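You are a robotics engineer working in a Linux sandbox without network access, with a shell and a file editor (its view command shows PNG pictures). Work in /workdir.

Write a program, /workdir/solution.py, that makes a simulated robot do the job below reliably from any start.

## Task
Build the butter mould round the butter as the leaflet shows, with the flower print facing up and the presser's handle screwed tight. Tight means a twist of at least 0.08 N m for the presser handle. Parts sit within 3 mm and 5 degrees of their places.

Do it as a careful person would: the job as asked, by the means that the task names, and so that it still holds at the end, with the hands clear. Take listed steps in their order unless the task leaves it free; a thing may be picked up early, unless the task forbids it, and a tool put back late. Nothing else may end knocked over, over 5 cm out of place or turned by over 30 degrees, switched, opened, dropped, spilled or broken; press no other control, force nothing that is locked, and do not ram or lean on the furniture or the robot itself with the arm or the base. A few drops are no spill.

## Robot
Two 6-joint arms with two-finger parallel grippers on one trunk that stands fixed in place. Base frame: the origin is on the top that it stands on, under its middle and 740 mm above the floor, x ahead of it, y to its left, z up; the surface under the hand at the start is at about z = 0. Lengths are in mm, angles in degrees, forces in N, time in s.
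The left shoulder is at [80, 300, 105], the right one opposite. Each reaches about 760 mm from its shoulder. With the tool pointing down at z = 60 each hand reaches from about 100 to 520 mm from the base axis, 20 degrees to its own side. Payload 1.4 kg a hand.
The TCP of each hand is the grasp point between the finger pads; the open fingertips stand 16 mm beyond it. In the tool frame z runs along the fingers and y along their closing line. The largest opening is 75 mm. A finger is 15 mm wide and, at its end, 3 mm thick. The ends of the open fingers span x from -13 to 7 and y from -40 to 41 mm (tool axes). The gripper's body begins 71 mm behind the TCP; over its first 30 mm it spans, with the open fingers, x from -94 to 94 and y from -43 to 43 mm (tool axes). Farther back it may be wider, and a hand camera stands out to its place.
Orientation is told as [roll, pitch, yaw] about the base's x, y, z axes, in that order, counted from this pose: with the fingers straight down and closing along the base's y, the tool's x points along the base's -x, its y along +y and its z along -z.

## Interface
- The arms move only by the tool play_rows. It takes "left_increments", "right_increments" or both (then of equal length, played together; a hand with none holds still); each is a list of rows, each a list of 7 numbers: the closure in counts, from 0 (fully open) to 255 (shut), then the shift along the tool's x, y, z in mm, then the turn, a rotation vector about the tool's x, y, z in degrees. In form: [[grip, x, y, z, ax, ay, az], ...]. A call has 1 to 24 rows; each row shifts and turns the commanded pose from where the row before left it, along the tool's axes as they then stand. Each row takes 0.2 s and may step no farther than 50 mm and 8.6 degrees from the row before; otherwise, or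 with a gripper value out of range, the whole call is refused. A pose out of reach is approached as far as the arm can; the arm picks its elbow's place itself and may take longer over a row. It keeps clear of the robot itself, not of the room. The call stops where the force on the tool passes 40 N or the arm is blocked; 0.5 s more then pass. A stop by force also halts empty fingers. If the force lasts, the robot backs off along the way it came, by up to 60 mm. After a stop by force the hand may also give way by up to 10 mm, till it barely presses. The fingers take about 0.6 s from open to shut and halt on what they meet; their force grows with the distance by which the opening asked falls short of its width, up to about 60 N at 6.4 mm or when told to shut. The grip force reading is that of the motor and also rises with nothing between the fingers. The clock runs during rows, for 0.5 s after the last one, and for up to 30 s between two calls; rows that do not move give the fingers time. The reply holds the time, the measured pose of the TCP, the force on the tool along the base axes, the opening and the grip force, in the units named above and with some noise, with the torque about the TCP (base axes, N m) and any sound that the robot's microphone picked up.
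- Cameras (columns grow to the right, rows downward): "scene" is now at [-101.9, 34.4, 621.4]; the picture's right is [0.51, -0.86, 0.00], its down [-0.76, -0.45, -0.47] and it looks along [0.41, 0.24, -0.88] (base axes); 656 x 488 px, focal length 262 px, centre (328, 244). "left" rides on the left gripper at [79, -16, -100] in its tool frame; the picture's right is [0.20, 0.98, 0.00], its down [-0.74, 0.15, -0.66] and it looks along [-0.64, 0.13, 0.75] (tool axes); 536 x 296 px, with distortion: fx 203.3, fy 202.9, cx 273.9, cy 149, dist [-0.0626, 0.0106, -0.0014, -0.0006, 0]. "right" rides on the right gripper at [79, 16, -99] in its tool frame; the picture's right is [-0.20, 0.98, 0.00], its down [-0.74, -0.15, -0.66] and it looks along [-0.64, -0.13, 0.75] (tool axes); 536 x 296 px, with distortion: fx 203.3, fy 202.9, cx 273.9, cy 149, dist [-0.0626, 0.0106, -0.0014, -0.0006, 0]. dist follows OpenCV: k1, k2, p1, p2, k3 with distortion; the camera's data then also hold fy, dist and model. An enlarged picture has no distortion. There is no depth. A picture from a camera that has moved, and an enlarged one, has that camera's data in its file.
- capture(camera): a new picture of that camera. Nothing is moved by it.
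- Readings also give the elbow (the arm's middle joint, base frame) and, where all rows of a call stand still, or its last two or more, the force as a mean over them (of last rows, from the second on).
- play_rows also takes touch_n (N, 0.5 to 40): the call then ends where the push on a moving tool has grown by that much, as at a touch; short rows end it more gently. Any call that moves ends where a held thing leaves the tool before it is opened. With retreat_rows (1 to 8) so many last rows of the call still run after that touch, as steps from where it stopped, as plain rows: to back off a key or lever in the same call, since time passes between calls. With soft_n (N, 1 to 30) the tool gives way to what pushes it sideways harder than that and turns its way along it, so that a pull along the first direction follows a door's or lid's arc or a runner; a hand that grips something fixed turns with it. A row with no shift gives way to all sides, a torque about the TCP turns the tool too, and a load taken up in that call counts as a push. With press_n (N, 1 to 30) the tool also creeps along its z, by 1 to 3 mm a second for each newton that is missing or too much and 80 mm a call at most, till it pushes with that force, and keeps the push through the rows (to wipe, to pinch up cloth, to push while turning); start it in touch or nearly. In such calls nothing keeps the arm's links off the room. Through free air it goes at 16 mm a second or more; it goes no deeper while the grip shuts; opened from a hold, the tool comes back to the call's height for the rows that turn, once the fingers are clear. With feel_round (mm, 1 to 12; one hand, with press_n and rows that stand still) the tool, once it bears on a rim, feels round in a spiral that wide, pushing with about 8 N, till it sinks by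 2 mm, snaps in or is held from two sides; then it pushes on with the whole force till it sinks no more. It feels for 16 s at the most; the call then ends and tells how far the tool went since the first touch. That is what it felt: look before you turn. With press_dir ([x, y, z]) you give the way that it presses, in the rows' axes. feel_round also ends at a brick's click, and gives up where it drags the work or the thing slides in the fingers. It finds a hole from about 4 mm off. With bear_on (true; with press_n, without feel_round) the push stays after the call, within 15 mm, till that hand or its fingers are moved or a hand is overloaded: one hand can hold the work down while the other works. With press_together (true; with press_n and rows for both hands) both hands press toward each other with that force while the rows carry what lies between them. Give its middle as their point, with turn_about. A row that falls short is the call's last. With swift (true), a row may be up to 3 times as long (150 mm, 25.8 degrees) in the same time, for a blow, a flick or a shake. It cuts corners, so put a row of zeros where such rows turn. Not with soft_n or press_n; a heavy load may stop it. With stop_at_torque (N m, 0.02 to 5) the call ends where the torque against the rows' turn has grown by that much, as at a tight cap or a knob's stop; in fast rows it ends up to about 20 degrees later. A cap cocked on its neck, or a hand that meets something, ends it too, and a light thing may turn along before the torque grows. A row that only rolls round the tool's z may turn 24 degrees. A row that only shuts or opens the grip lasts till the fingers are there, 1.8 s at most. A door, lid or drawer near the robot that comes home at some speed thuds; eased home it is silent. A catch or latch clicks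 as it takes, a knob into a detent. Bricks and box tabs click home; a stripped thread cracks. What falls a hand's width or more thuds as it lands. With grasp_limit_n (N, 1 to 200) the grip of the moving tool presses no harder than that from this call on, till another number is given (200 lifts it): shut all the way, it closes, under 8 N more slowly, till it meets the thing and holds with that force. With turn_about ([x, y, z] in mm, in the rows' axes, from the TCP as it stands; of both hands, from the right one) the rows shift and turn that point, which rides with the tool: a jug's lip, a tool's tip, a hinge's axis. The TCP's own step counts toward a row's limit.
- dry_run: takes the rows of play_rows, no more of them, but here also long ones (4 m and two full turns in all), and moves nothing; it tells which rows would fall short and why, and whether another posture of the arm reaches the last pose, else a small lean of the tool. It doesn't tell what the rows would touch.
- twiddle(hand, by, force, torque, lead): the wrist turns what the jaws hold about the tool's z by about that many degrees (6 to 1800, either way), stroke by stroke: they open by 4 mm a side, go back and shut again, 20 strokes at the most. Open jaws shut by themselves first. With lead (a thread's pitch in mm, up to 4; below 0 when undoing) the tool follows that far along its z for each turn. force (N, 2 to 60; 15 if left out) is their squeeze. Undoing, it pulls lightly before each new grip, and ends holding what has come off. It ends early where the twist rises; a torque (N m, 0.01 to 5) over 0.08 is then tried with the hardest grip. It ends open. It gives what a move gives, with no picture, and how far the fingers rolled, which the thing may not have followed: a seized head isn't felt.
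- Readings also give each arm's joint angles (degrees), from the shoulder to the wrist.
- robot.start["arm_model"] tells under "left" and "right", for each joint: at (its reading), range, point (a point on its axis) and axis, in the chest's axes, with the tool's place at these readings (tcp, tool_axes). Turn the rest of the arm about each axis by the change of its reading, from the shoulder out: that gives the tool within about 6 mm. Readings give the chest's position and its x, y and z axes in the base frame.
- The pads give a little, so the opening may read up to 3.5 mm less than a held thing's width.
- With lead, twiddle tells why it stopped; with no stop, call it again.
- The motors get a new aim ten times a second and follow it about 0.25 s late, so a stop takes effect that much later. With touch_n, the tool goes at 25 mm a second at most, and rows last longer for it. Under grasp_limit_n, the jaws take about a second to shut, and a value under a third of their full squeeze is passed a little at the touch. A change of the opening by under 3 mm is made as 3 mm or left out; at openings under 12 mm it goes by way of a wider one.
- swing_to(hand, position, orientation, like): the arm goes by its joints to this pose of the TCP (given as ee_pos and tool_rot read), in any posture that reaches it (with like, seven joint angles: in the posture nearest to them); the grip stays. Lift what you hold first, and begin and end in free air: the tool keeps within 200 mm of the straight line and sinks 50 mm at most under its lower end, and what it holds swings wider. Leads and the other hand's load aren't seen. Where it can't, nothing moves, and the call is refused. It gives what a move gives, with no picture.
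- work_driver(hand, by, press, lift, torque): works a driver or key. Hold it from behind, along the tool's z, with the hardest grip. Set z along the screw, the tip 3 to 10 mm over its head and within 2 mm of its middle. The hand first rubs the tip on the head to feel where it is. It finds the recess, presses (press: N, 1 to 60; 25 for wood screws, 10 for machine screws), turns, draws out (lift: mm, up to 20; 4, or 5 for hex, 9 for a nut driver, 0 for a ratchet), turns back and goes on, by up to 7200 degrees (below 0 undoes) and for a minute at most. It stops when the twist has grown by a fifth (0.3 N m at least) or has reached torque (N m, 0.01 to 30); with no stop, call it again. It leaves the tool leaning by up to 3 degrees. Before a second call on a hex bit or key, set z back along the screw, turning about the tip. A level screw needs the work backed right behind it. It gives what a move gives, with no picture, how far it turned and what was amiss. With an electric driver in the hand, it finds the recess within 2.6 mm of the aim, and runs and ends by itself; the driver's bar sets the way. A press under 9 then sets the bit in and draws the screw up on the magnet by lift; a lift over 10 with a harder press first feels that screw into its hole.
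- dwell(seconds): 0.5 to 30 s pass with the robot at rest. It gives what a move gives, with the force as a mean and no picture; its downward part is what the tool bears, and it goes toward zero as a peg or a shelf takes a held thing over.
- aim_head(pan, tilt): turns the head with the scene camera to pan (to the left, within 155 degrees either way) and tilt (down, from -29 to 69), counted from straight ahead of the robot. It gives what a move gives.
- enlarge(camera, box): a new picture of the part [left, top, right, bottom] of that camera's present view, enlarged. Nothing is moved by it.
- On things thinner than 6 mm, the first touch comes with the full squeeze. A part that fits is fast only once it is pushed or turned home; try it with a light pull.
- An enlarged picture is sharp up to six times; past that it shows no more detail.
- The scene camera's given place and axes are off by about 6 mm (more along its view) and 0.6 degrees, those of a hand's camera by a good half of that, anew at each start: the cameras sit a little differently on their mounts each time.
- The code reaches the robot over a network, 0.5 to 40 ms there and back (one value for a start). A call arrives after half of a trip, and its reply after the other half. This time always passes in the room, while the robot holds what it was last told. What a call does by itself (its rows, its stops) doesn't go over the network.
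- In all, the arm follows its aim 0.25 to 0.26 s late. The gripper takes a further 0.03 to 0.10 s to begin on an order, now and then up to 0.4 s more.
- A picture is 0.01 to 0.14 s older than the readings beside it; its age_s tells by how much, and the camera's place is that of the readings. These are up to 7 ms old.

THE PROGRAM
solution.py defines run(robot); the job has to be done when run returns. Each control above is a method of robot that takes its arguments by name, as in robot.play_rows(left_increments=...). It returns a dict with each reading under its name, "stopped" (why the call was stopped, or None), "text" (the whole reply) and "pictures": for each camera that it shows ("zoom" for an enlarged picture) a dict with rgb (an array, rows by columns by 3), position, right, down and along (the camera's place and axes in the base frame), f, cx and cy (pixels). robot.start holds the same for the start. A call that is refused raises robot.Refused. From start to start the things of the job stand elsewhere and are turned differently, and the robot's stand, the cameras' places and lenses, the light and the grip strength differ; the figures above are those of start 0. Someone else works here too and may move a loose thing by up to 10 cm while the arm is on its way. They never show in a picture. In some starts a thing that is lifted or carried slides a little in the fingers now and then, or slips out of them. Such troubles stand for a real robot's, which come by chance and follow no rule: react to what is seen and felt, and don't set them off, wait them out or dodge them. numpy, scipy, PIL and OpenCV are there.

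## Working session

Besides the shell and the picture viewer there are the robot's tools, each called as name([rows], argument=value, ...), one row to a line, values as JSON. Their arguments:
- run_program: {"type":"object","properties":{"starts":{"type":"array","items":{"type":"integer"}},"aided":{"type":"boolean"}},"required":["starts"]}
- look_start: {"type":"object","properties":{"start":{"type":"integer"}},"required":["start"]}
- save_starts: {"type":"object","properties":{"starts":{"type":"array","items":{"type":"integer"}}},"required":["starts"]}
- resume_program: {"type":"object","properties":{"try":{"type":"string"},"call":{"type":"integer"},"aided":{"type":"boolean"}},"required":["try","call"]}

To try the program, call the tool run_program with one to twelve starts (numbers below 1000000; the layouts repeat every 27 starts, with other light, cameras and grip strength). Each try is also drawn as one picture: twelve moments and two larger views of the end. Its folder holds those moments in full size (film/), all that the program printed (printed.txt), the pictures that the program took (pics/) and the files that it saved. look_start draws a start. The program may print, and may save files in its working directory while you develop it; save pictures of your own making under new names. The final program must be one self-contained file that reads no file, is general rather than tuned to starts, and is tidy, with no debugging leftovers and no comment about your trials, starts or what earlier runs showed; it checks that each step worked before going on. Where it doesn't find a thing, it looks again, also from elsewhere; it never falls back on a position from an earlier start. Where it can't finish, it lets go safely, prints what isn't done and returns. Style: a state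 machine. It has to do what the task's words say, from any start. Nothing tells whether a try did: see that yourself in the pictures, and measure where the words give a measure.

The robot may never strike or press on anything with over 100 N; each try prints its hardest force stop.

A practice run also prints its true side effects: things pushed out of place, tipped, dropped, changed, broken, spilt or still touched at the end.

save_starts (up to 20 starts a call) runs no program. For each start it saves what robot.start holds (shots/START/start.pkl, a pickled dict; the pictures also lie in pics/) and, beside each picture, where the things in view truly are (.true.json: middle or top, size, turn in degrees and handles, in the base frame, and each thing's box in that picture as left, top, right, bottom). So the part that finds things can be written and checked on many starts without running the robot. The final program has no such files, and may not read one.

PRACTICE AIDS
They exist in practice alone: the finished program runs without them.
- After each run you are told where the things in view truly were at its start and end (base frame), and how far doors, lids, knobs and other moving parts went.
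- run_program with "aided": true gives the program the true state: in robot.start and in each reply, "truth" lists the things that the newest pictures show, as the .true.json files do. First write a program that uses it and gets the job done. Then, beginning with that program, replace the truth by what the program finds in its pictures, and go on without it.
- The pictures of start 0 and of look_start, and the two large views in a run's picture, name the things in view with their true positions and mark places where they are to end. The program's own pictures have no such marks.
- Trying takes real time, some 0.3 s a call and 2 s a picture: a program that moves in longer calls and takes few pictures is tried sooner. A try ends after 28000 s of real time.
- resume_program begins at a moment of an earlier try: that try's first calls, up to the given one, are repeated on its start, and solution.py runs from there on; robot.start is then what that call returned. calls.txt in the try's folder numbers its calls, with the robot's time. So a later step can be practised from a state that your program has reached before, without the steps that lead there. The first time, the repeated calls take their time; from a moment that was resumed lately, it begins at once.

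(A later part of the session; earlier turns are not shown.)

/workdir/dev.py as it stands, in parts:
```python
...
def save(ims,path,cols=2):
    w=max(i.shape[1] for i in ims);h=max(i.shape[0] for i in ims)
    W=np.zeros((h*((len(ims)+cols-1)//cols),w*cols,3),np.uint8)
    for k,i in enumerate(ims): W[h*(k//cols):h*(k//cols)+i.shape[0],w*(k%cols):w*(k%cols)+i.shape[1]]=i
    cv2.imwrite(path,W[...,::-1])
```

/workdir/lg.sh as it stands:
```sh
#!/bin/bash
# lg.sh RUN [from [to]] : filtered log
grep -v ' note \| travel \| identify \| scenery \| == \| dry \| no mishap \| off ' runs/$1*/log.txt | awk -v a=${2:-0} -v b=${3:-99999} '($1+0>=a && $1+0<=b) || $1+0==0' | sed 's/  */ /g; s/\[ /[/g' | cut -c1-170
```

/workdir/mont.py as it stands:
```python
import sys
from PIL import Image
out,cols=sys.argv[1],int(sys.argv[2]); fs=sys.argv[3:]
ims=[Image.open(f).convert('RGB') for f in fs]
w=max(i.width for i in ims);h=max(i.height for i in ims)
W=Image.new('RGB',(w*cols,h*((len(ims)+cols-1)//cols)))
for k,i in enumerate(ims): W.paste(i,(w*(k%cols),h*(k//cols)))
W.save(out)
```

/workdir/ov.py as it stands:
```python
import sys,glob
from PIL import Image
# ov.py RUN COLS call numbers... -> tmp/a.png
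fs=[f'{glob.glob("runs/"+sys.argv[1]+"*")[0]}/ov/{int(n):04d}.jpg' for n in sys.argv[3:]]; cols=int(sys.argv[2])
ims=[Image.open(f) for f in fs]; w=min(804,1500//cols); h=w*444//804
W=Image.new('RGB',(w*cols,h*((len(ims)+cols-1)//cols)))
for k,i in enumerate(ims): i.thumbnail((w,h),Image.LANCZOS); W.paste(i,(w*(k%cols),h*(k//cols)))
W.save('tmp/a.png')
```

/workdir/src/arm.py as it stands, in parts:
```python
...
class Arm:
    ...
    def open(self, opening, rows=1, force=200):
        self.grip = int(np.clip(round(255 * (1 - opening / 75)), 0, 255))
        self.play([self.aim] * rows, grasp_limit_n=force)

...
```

```bash
cd /workdir; cat > sm.sh <<'E'
#!/bin/bash
# sm.sh RUN... : one summary per run
for r in "$@"; do for d in runs/$r*; do echo "## ${d#runs/}: $(grep -c wiggled $d/log.txt) wig; $(grep ' LEG ' $d/log.txt | awk '{printf "%s%s ", substr($4,1,2), ($0 ~ /None/ ? "~" : "")}')"; grep 'SETBACK\|MISHAP\|STOPPED\|SOUND\|TEXT\|Error' $d/log.txt | sed 's/  */ /g; s/\[ /[/g' | awk '{k=$0; sub(/^ *[0-9]+ [0-9]+/,"",k); if(k!=p) print $1 k; p=k}' | cut -c1-130 | head -${N:-8}; done; done
E
./sm.sh 025; grep -h ' butter 4' runs/025*/log.txt | awk '{printf "%s/%s/%s ", $4,$5,$6}'
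```

```text
## 025_start37: 9 wig; pl pl bu si si si si si en 
156 MISHAP side 1 0.64 0.43 100 -> 0.72 0.62 100 [-3.87 0.17 3.35 -0.08 2.82 -0.14]
159 MISHAP side 1 0.45 0.37 42 -> 0.65 0.60 57 [-3. -0.14 4.44 -0.05 1.08 0.05]
166 SETBACK the side 1 does not go in
169 MISHAP side 1 0.50 0.31 59 -> 0.70 0.57 57 [4.59 -0.16 -4.81 -0.11 -1.71 0.04]
182 MISHAP side 1 0.61 0.38 97 -> 0.71 0.62 98 [-6.51 0.18 5.65 -0.07 4.69 -0.14]
184 MISHAP side 1 0.42 0.29 44 -> 0.67 0.65 60 [-3.03 0.05 5.2 0.09 1.06 0.06]
187 MISHAP side 1 0.37 0.29 44 -> 0.52 0.50 52 [-5.5 -0.19 6.06 -0.03 3.24 0.08]
188 SETBACK the side 1 does not go in
## 025_start38: 0 wig; 
26 SETBACK no plate is in sight
## 025_start39: 0 wig; pl pl bu si 
80 MISHAP butter 0.63 0.16 45 -> 0.93 0.95 46 [-0.99 -0.2 -0.84 -0.05 -0.93 0.17]
135 SETBACK the butter does not sit right
139 SETBACK the butter is out of reach
## 025_start40: 0 wig; pl pl bu si 
79 MISHAP butter 0.73 0.30 49 -> 0.91 0.92 48 [-1.89 0.31 -1.07 -0.45 0.65 0.64]
82 MISHAP plate 0.42 0.49 12 -> 0.90 0.91 13 [-0. -0.43 0.05 0.19 0.04 1.51]
93 MISHAP plate 0.11 0.14 28 -> 0.89 0.63 28 [-0.01 2.32 0.23 0.12 0.06 -1.5 ]
114 MISHAP butter 0.73 0.24 39 -> 0.89 0.89 38 [0.32 -0.45 -0.74 0.21 -0.73 0.36]
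131 MISHAP butter 0.51 0.42 48 -> 0.65 0.60 49 [0.97 0.72 1.22 0.65 -1.27 -0.3 ]
134 SETBACK the plate does not sit right
138 SETBACK the plate is out of reach
## 025_start41: 0 wig; pl pl 
48 STOPPED play_rows stopped in row 3 (right hand): the held thing left the tool; the commanded pose is now the measured one
48 SETBACK the right arm stopped: stopped in row 3 (right hand): the held thing left the tool; the commanded pose is now the measu
52 SETBACK no plate is in sight
## 025_start42: 0 wig; pl pl bu si 
81 MISHAP butter 0.64 0.28 54 -> 0.91 0.90 45 [1.8 -0.15 -1.86 0.72 -0.77 0.74]
116 MISHAP plate 0.18 0.23 15 -> 0.83 0.58 29 [0.02 1.16 0.16 -0.48 -0.07 -1.01]
118 MISHAP plate 0.47 0.31 16 -> 0.65 0.63 13 [1.84 -0.95 7.43 0.62 5.91 1.48]
133 MISHAP side 2 0.24 0.13 170 -> 0.70 0.67 164 [0.74 -0.33 1.07 -1.39 0.12 0.01]
135 MISHAP side 2 0.52 0.47 63 -> 0.84 0.83 70 [0.45 0.26 -0.53 1.88 -0.1 0.16]
136 SETBACK the plate does not sit right
140 SETBACK the plate is out of reach
## 025_start43: 0 wig; pl pl bu si si 
152 MISHAP plate 0.23 0.29 18 -> 0.94 0.94 30 [0. 0.56 0. -0.27 0. -0.42]
155 MISHAP butter 0.63 0.28 58 -> 0.74 0.62 49 [-0.97 -0.67 -1.98 -0.8 -1.2 0.42]
157 MISHAP butter 0.37 0.10 28 -> 0.68 0.40 29 [0.19 0.74 0.54 0.12 0.97 -0.47]
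161 MISHAP butter 0.67 0.34 34 -> 0.91 0.87 30 [-2.18 0.92 -3.13 -1.08 -0.74 0.13]
169 MISHAP butter 0.65 0.37 54 -> 0.93 0.90 54 [-0.3 -0.08 -1.66 0.31 -0.39 0.02]
172 SETBACK the butter does not sit right
176 SETBACK the butter is out of reach
## 025_start44: 0 wig; 
28 SETBACK no plate is in sight
## 025_start45: 0 wig; pl pl bu si si si si~ si 
85 MISHAP butter 0.83 0.23 40 -> 0.95 0.91 39 [-0.98 0.12 -0.56 -0.22 -0.02 0.12]
153 SETBACK the right arm has no clear way
189 MISHAP butter 0.58 0.30 28 -> 0.83 0.78 27 [1.72 0.97 -5.62 -2.64 3.34 -0.76]
207 MISHAP butter 0.54 0.21 41 -> 0.87 0.81 41 [0.07 -0.73 -3.03 0.05 1.17 -0.2 ]
210 SETBACK the butter does not sit right
214 SETBACK the butter is out of reach
## 025_start46: 0 wig; pl pl bu bu bu si si si 
81 MISHAP butter 0.67 0.36 52 -> 0.74 0.68 49 [1.7 -0.08 -2.67 0.14 -0.78 0.34]
84 MISHAP butter 0.65 0.18 62 -> 0.89 0.88 62 [1.08 -0.07 -0.06 -0.14 0.17 0.06]
133 MISHAP side 2 0.40 0.23 71 -> 0.57 0.56 74 [4.24 -0.16 3.47 0.07 -1.17 -0.18]
174 MISHAP butter 0.51 0.25 25 -> 0.68 0.44 26 [-0.52 -1.19 -0.51 0.65 -0.45 -0.15]
178 MISHAP butter 0.67 0.41 17 -> 0.95 0.92 14 [-0.1 0.99 -0.12 -0.97 0.04 0.11]
178 SETBACK the butter does not sit right
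183 SETBACK the butter is out of reach
## 025_start47: 0 wig; pl pl bu bu bu bu 
71 SETBACK the butter has been moved
110 SETBACK the butter does not sit right
125 STOPPED play_rows stopped in row 2 (right hand): the held thing left the tool; the commanded pose is now the measured one
125 SETBACK the right arm stopped: stopped in row 2 (right hand): the held thing left the tool; the commanded pose is now the meas
130 TEXT _joint angles: [-135.0, 61.1, 0.0, 25.1, 30.0, 90.0, 0.1]
145 SETBACK the fingers missed the butter
## 025_start60: 0 wig; pl pl 
42 SETBACK the plate is not under the hand
182 SETBACK the plate is out of reach
45.10/45.10/3.00 45.10/45.50/3.40 45.10/45.30/3.70 45.10/45.40/3.40 45.10/45.30/3.80 45.10/45.60/3.20 45.10/45.20/3.40 45.10/45.20/3.80 45.10/45.50/0.00 44.50/44.50/0.10 43.90/43.60/0.10 
```

```bash
cd /workdir; ./lg.sh 025_start37 128 170 | grep -v ' fk \|allowed' | cut -c1-140;  python3 ov.py 025_start37 2 153 154 156 159
```

```text
 128 130 TRUTH side(300,-244,58 y178 t0)
 135 134 CHECK side 2 True [0.58 -0.11 0.44 -0.12 0.58 0.25]
 135 134 LEG side 1 right side B lean 0.00 [75. 0. 72.] 0.69 [299.42 -177.01 19.89]
 144 144 TRUTH side(370,47,46 y-68 t1)
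 144 144 grasp [-0.27 -0.63 0.25 -0.19 -0.23 -0.07] 11.50 58.10
 145 145 TRUTH side(370,43,61 y-68 t1)
 146 150 TRUTH side(305,-156,102 y-2 t1)
 148 151 TRUTH side(303,-172,77 y-2 t0)
 150 151 watch [-0.87 7.64 20.82 0.26 0.41 -0.19] in hand [-1.03 0.09 -0.7 -0.8 0.24 0.06]
 151 153 TRUTH side(303,-180,70 y-2 t1)
 153 153 watch [-0.33 -0.27 13.91 0.07 -0.11 0.09] in hand [-1.04 0.09 -0.73 -0.79 0.27 0.09]
 154 155 TRUTH side(304,-180,68 y-2 t1)
 156 155 MISHAP side 1 0.64 0.43 100 -> 0.72 0.62 100 [-3.87 0.17 3.35 -0.08 2.82 -0.14]
 156 155 watch [-3.69 -0.12 14.56 -0.02 2.81 -0.1 ] in hand [-0.58 0.11 -0.27 -0.73 3.08 0.21]
 157 159 TRUTH side(303,-180,62 y-3 t2)
 157 159 pushed [-1.32 1.28 7.07 0.67 -0.01 -0.24] [4.1, 1.5, 3.3]
 158 163 wiggled [-1.5 0.84 6.45 0.67 -0.01 -0.15] [-5.8, -2.3, 0.9]
 159 163 MISHAP side 1 0.45 0.37 42 -> 0.65 0.60 57 [-3. -0.14 4.44 -0.05 1.08 0.05]
 160 163 watch [-5.3 -0.05 11.39 0.54 0.85 -0.32] in hand [1.29 0.15 -3.63 -0.58 3.83 0.2 ]
 161 168 wiggled [-4.23 0.05 10.68 0.46 0.5 -0.13] [-4.5, -2.5, 2.3]
 163 168 watch [-5.13 -0.04 11.66 0.39 0.85 -0.28] in hand [1.43 0.17 -3.91 -0.53 4.18 0.19]
 164 172 TRUTH side(303,-180,62 y-2 t2)
 164 172 wiggled [-4.28 -0.42 10.66 0.4 0.28 -0.13] [-4.1, -1.4, 3.1]
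 166 172 watch [-4.92 -0.09 11.39 0.34 0.53 -0.19] in hand [1.6 0.2 -4.3 -0.49 4.38 0.2 ]
 166 172 SETBACK the side 1 does not go in
 167 174 TRUTH side(304,-180,110 y-2 t2)
 167 174 LEG side 1 right side B lean 4.38 [76.92 -0.23 67.84] 0.15 [299.61 -177.07 19.85]
 168 176 TRUTH side(309,-162,94 y-2 t3)
 169 176 MISHAP side 1 0.50 0.31 59 -> 0.70 0.57 57 [4.59 -0.16 -4.81 -0.11 -1.71 0.04]
 170 177 TRUTH side(305,-173,76 y-2 t2)Traceback (most recent call last):
  File "/workdir/ov.py", line 5, in <module>
    ims=[Image.open(f) for f in fs]; w=min(804,1500//cols); h=w*444//804
         ~~~~~~~~~~^^^
    fp = builtins.open(filename, "rb")
FileNotFoundError: [Errno 2] No such file or directory: 'runs/025_start37/ov/0154.jpg'
```

```bash
cd /workdir; python3 ov.py 025_start37 2 152 153 156 162
```

```text
(no output)
```

View /workdir/tmp/a.png

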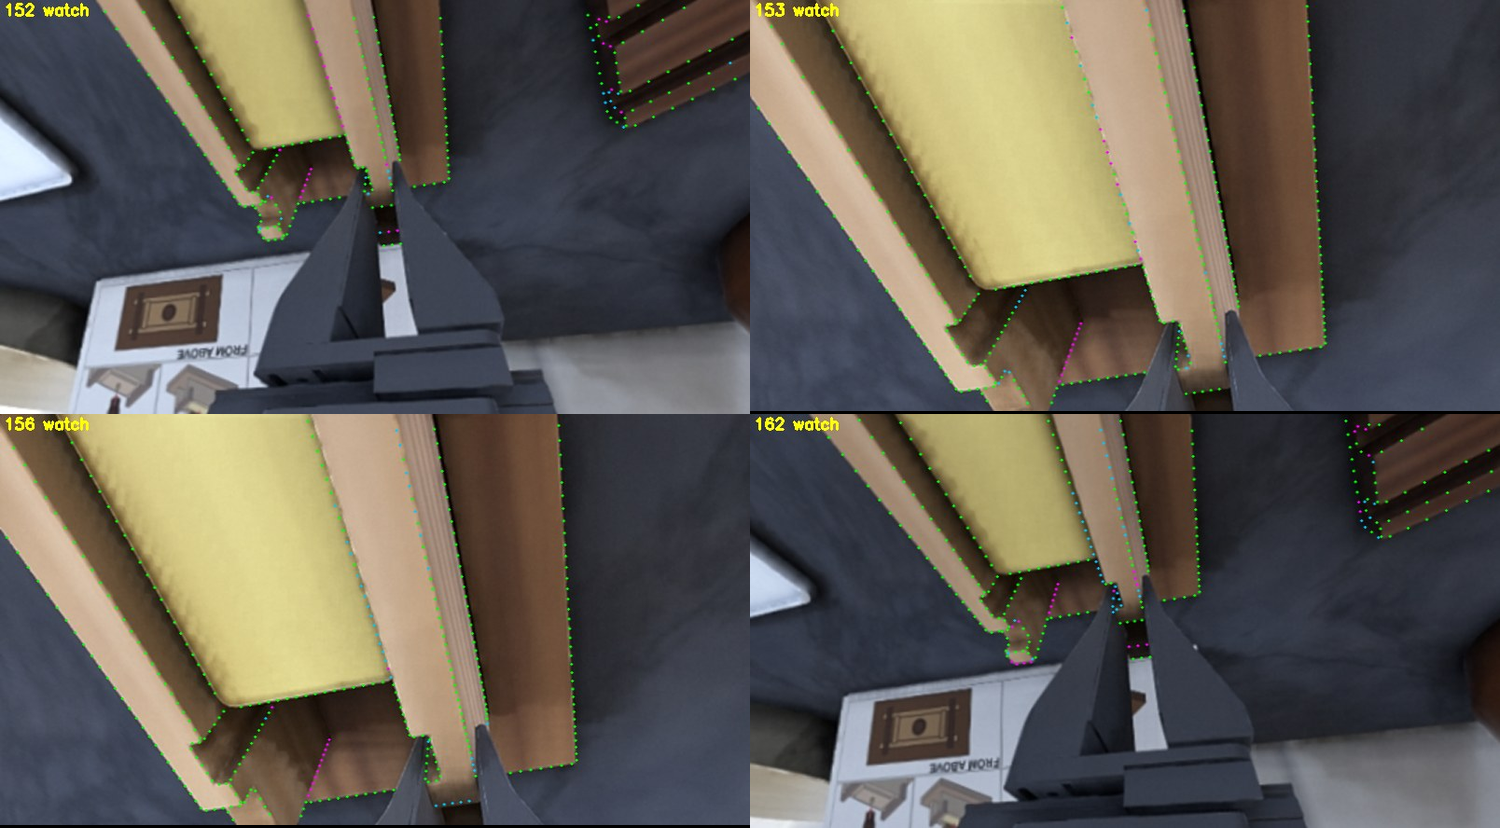

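```bash
cd /workdir; grep -h 'identify plate' runs/025_start{38,44}/log.txt | sed 's/  */ /g' | awk '!s[$5$6]++' | head; ls runs/025_start38/pics | head -30 | tr '\n' ' '; python3 - <<'E'
from PIL import Image
fs=['runs/025_start45/ov/0084.jpg','runs/025_start45/ov/0189.jpg']
W=Image.new('RGB',(1500,414))
for k,f in enumerate(fs): W.paste(Image.open('/workdir/'+f).resize((750,414)),(750*k,0))
W.save('/workdir/tmp/a.png')
E
```

```text
 19 28 identify plate [ 247. -753.] 0.47 0.89 7.18 False
 20 28 identify plate [ 240. -732.] 0.51 0.88 1.61 False
 22 28 identify plate [ 233. -711.] 0.57 0.86 9.19 False
 19 30 identify plate [-26. 304.] 0.21 0.69 2.30 False
 20 30 identify plate [-26. 283.] 0.23 0.76 3.14 False
 21 30 identify plate [ 79. 724.] 0.27 0.73 2.24 False
 22 30 identify plate [ 72. 689.] 0.51 0.50 2.35 False
 32 30 identify plate [-26. 311.] 0.19 0.62 1.19 False
000_left.json 000_left.png 000_right.json 000_right.png 000_scene.json 000_scene.png 003_left.json 003_left.png 006_left.json 006_left.png 013_right.json 013_right.png 015_right.json 015_right.png 019_scene.json 019_scene.png 020_zoom.json 020_zoom.png 021_zoom.json 021_zoom.png 022_zoom.json 022_zoom.png 023_zoom.json 023_zoom.png 024_zoom.json 024_zoom.png 025_zoom.json 025_zoom.png 026_zoom.json 026_zoom.png 
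```

View /workdir/tmp/a.png

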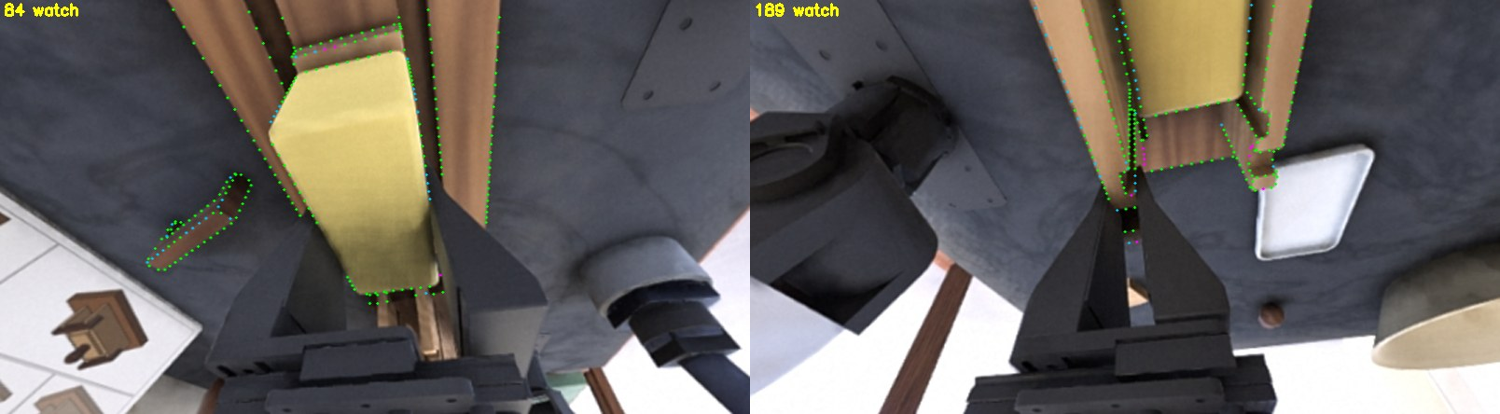

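```bash
cd /workdir; python3 mont.py tmp/a.png 2 runs/025_start38/pics/019_scene.png $(ls runs/025_start44/pics/*scene.png | sed -n 2p); grep -h 'identify' runs/025_start44/log.txt | head -14 | sed 's/  */ /g'
```

```text
 16 30 identify base [428. 180.] 0.95 1.12 2.83 True
 17 30 identify rack [488. 456.] 0.80 2.14 3.26 True
 18 30 identify butter [254. 178.] 0.99 0.34 0.26 True
 19 30 identify plate [-26. 304.] 0.21 0.69 2.30 False
 20 30 identify plate [-26. 283.] 0.23 0.76 3.14 False
 21 30 identify plate [ 79. 724.] 0.27 0.73 2.24 False
 22 30 identify plate [ 72. 689.] 0.51 0.50 2.35 False
 23 30 identify presser [-26. 304.] 0.22 0.67 3.48 False
 24 30 identify presser [-26. 283.] 0.22 0.69 1.62 False
 25 30 identify presser [ 51. 612.] 0.46 0.18 1.06 True
 26 30 identify yoke 1 [210. 395.] 0.77 0.56 0.88 True
 27 30 identify yoke 2 [305. 560.] 0.79 0.71 1.29 True
 28 30 identify handle [ 350. -185.] 0.76 0.33 1.69 True
 30 30 identify plate [ 79. 745.] 0.26 0.72 1.63 False
```

View /workdir/tmp/a.png

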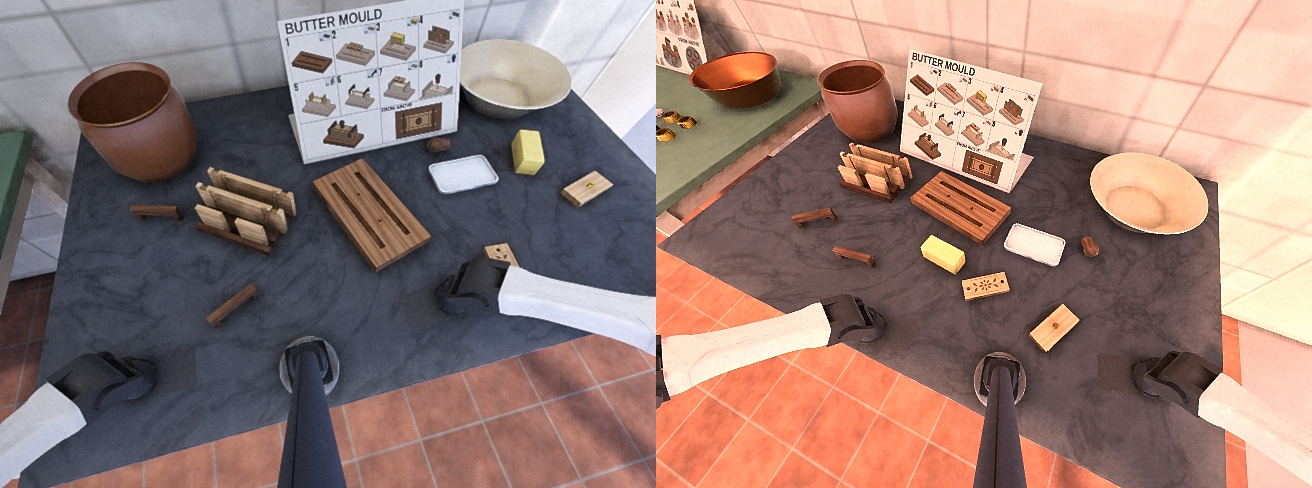

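save_starts(starts=[5000,5001,5002,5003,5004,5005,5006,5007,5008,5009,5010,5011,5012,5013,5014,5015,5016,5017,5018,5019])

```text
shots/5000: start.pkl, pics/000_scene.true.json, pics/000_right.true.json, pics/000_left.true.json
shots/5001: start.pkl, pics/000_scene.true.json, pics/000_right.true.json, pics/000_left.true.json
shots/5002: start.pkl, pics/000_scene.true.json, pics/000_right.true.json, pics/000_left.true.json
shots/5003: start.pkl, pics/000_scene.true.json, pics/000_right.true.json, pics/000_left.true.json
shots/5004: start.pkl, pics/000_scene.true.json, pics/000_right.true.json, pics/000_left.true.json
shots/5005: start.pkl, pics/000_scene.true.json, pics/000_right.true.json, pics/000_left.true.json
shots/5006: start.pkl, pics/000_scene.true.json, pics/000_right.true.json, pics/000_left.true.json
shots/5007: start.pkl, pics/000_scene.true.json, pics/000_right.true.json, pics/000_left.true.json
shots/5008: start.pkl, pics/000_scene.true.json, pics/000_right.true.json, pics/000_left.true.json
shots/5009: start.pkl, pics/000_scene.true.json, pics/000_right.true.json, pics/000_left.true.json
shots/5010: start.pkl, pics/000_scene.true.json, pics/000_right.true.json, pics/000_left.true.json
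shots/5011: start.pkl, pics/000_scene.true.json, pics/000_right.true.json, pics/000_left.true.json
shots/5012: start.pkl, pics/000_scene.true.json, pics/000_right.true.json, pics/000_left.true.json
shots/5013: start.pkl, pics/000_scene.true.json, pics/000_right.true.json, pics/000_left.true.json
shots/5014: start.pkl, pics/000_scene.true.json, pics/000_right.true.json, pics/000_left.true.json
shots/5015: start.pkl, pics/000_scene.true.json, pics/000_right.true.json, pics/000_left.true.json
shots/5016: start.pkl, pics/000_scene.true.json, pics/000_right.true.json, pics/000_left.true.json
shots/5017: start.pkl, pics/000_scene.true.json, pics/000_right.true.json, pics/000_left.true.json
shots/5018: start.pkl, pics/000_scene.true.json, pics/000_right.true.json, pics/000_left.true.json
shots/5019: start.pkl, pics/000_scene.true.json, pics/000_right.true.json, pics/000_left.true.json
```

```bash
cd /workdir; ./lg.sh 025_start47 66 131 | grep -v ' fk \|allowed' | cut -c1-150; ./lg.sh 025_start41 36 49 | cut -c1-150; grep -A3 TEXT runs/025_start47/log.txt | cut -c1-200
```

```text
 67 77 CHECK plate True [0.15 0.58 0.69 -0.25 0.12 -0.28]
 68 77 LEG butter right butter lean -5.00 [0.87 0. 32.46] 0.47 [421.6 -206.61 39.89]
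 71 81 SETBACK the butter has been moved
 75 88 LEG butter right butter lean -15.00 [2.59 0. 33.01] 0.60 [421.25 -207.69 39.87]
 85 100 butter 45.10 45.20 3.80
 85 100 grasp [-0.12 0.6 -0.42 -0.07 0.03 -0.17] 45.20 3.80
 86 101 TRUTH butter(97,-463,41 y80 t1)
 87 106 TRUTH butter(268,-457,77 y-173 t8)
 88 112 TRUTH butter(422,-204,94 y-66 t2)
 90 113 TRUTH butter(420,-208,80 y-65 t1)
 92 113 watch [0.08 -3.73 12.87 -1.35 -0.22 0.18] in hand [-1.41 -0.18 2.48 -0.22 -0.93 -0.09]
 93 115 TRUTH butter(421,-207,74 y-65 t1)
 95 115 watch [-0.39 -2.07 7.43 -0.79 -0.23 0.09] in hand [-1.38 -0.22 2.69 -0.26 -0.65 -0.04]
 96 116 TRUTH butter(422,-206,72 y-65 t0)
 98 116 watch [-0.48 -0.49 4.91 -0.49 -0.19 0.27] in hand [-1.31 -0.24 2.78 -0.27 -0.53 -0.02]
 99 118 TRUTH butter(421,-205,65 y-65 t0)
 99 118 pushed [-0.13 -0.33 -2.45 -0.1 0.02 -0.01] [0.4, 0.4, -0.8]
 101 118 watch [-0.61 -0.36 -2.06 -0.19 0.02 -0.01] in hand [-1.39 -0.25 2.8 -0.28 -0.45 -0.01]
 102 119 TRUTH butter(421,-206,65 y-65 t0)
 103 120 TRUTH butter(421,-206,64 y-65 t0)
 110 125 CHECK butter True [-1.61 -0.55 0.62 1.08 -0.1 0.2 ]
 110 125 SETBACK the butter does not sit right
 114 136 LEG butter right butter lean -10.00 [1.74 0. 32.8 ] 0.53 [421.46 -207.09 39.86]
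 125 154 STOPPED play_rows stopped in row 2 (right hand): the held thing left the tool; the commanded pose is now the measured one
 125 154 TRUTH butter(422,-205,64 y-65 t0)
 125 154 SETBACK the right arm stopped: stopped in row 2 (right hand): the held thing left the tool; the commanded pose is now the measured one
 126 156 TRUTH butter(422,-204,112 y-65 t0)
 127 161 TRUTH butter(176,-869,124 y150 t47)
 128 165 TRUTH butter(-436,-791,132 y42 t72)
 129 165 TRUTH butter(-436,-791,132 y42 t71)
 129 165 LEG butter right butter lean -10.00 [1.74 0. 32.8 ] 0.53 [421.53 -207.09 39.86]
 130 166 TEXT _joint angles: [-135.0, 61.1, 0.0, 25.1, 30.0, 90.0, 0.1]
right_elbow: [-118.2, -478.3, 232.1]
right joints allow a turn about the tool's z of: [110.0, -120.0]
chest position: [-0.1, 0.0, 104.9]
chest axes: [[1.0, 0.0, 0.0], [0.0, 1.0, 0.0], [0.0, 0.0, 1.0]]
head pan, tilt: [-13.0, 58.1]
heard: thud
 130 166 TRUTH butter(-273,-925,-689 y-155 t72)
 131 172 TRUTH butter(-277,-954,-716 y-137 t90)
 37 49 TRUTH plate(154,-168,6 y27 t0)
 37 49 grasp [0.13 -0.15 -0.07 -0.03 -0.4 -0.07] 49.00 57.60
 38 50 TRUTH plate(161,-161,27 y27 t2)
 39 56 TRUTH plate(401,-170,71 y-83 t3)
 40 57 TRUTH plate(435,-197,75 y-97 t1)
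 42 58 TRUTH plate(435,-198,55 y-98 t1)
 44 58 watch [1.3 -1.66 21.6 -0.17 -0.47 0.03] in hand [-0.66 -0.19 0.08 0.15 -0.57 -0.02]
 45 60 TRUTH plate(437,-198,48 y-99 t1)
 45 60 fk [-0.2 0.29 15.05 -0. -0.19 -0.15] [-0.05 0.75 0.24 -0.47 0.8 0.36]
 47 60 watch [-0.3 0.3 15.12 -0.18 -0.02 -0.22] in hand [-0.65 -0.22 -0.1 0.17 -0.43 0.03]
 48 62 STOPPED play_rows stopped in row 3 (right hand): the held thing left the tool; the commanded pose is now the measured one
 48 62 TRUTH plate(438,-196,34 y-98 t0)
 48 62 SETBACK the right arm stopped: stopped in row 3 (right hand): the held thing left the tool; the commanded pose is now the measured one
 130   166 TEXT _joint angles: [-135.0, 61.1, 0.0, 25.1, 30.0, 90.0, 0.1]
right_elbow: [-118.2, -478.3, 232.1]
right joints allow a turn about the tool's z of: [110.0, -120.0]
chest position: [-0.1, 0.0, 104.9]
```

```bash
cd /workdir; grep -h ' dry \| allowed\|LEG' runs/025_start60/log.txt | sed 's/  */ /g' | awk '$1<32 || ($1>46 && $1<52)' | cut -c1-230; grep -h ' dry ' runs/025_start60/log.txt | sed 's/.*(//; s/).*//' | sort | uniq -c | sort -rn | head -5
```

```text
 24 28 dry 12 16 every row is in reach
 24 28 allowed left [ -79.02 -29.88 151.93 56.22 -4.71 -110.25] True
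 25 28 dry 12 16 left hand would fall short: row 14, 15, 16 (row 14: the arm would meet the robot's body; short by 28.0 mm and 0.0 degrees; no clear posture reaches the last pose from here; it does with the tool turne
 25 28 allowed left [ -80.85 -28.19 148.79 63.18 9.25 -112.31] False
 26 28 dry 12 16 left hand would fall short: row 16 (row 16: the arm would meet the robot's body; short by 3.0 mm and 0.0 degrees; no clear posture reaches the last pose from here; it does with the tool turned by [4.0
 26 28 allowed left [ -81.56 -29.44 153.05 52.49 -9.23 -113.04] False
 27 28 dry 12 16 left hand would fall short: row 14, 15, 16 (row 14: the arm would meet the robot's body; short by 9.0 mm and 1.0 degrees; no clear posture reaches the last pose from here; it does with the tool turned
 27 28 allowed left [ -82.93 -28.05 149.23 60.86 4.55 -114.17] False
 27 28 LEG plate left plate lean -5.00 [ 0.87 0. 18.96] 3.13 [392.34 300.47 27.98]
 31 39 dry 12 16 every row is in reach
 31 39 allowed left [ -79.98 -31.69 153.62 50.69 -8.05 -109.85] True
 47 57 dry 12 16 left hand would fall short: row 15, 16 (row 15: the arm would meet the robot's body; short by 6.0 mm and 0.0 degrees; no clear posture reaches the last pose from here; it does with the tool turned by 
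 47 57 allowed left [ -82.19 -32.32 153.44 50.76 -8.44 -112.14] False
 48 57 dry 12 16 left hand would fall short: row 9, 10, 11, 12, 13, 14, 15, 16 (row 9: the arm would meet the robot's body; short by 66.0 mm and 10.0 degrees; another posture of the arm reaches the last pose)
 48 57 allowed left [-104.52 -23.08 145.3 43.56 -10.56 44.68] False
 49 57 dry 12 16 left hand would fall short: row 14, 15, 16 (row 14: the arm would meet the robot's body; short by 34.0 mm and 0.0 degrees; no clear posture reaches the last pose from here)
 49 57 allowed left [ -83.64 -30.66 149.61 58.95 5.3 -113.34] False
 50 57 dry 12 16 left hand would fall short: row 14, 15, 16 (row 14: the arm would meet the robot's body; short by 40.0 mm and 0.0 degrees; no clear posture reaches the last pose from here)
 50 57 allowed left [ -79.46 -32.67 152.28 54.48 -3.93 -109.16] False
 51 57 dry 12 16 left hand would fall short: row 8, 9, 10, 11, 12, 13, 14, 15, 16 (row 8: the arm would meet the robot's body; short by 26.0 mm and 4.0 degrees; another posture of the arm reaches the last pose)
 51 57 allowed left [-107.9 -24.41 147.37 33.47 -15.42 39.65] False
      6 row 14: the arm would meet the robot's body; short by 34.0 mm and 0.0 degrees; no clear posture reaches the last pose from here
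      6 row 13: the arm would meet the robot's body; short by 8.0 mm and 1.0 degrees; no clear posture reaches the last pose from here
      6 row 13: the arm would meet the robot's body; short by 7.0 mm and 1.0 degrees; no clear posture reaches the last pose from here
      3 row 9: the arm would meet the robot's body; short by 66.0 mm and 10.0 degrees; another posture of the arm reaches the last pose
      3 row 9: the arm would meet the robot's body; short by 56.0 mm and 9.0 degrees; another posture of the arm reaches the last pose
```

```bash
cd /workdir; ./lg.sh 025_start60 31 47 | grep -v allowed| cut -c1-150; grep ' identify\| note' runs/025_start60/log.txt | awk '$1>=33 && $1<48' | sed 's/  */ /g' | cut -c1-120;  python3 mont.py tmp/a.png 2 $(ls runs/025_start60/pics/*scene.png | sed -n 3p) runs/025_start60/ov/0041.jpg
```

```text
 36 39 LEG plate left plate lean -10.00 [1.74 0. 19.3 ] 2.62 [392.23 300.38 27.99]
 40 45 TRUTH plate(-56,108,6 y-150 t0)
 42 45 SETBACK the plate is not under the hand
 39 44 note butter 0.95 0.95 12 2.19 [ 1.34 7.76 -0.7 0.6 0.04 -0.03] True
 39 44 note handle 0.00 0.00 0 0.00 [0. 0. 0. 0. 0. 0.] False
 39 44 note plate 0.94 0.94 64 1.65 [-0.16 -0.45 1.75 0.08 0.36 0.07] True
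 41 45 note plate 0.02 0.03 79 0.00 [ 0.01 0.05 0.02 -0. 0. -0. ] False
 42 45 note plate 0.01 0.01 111 0.00 [-0.04 -0.02 -0.03 -0. -0. -0. ] False
```

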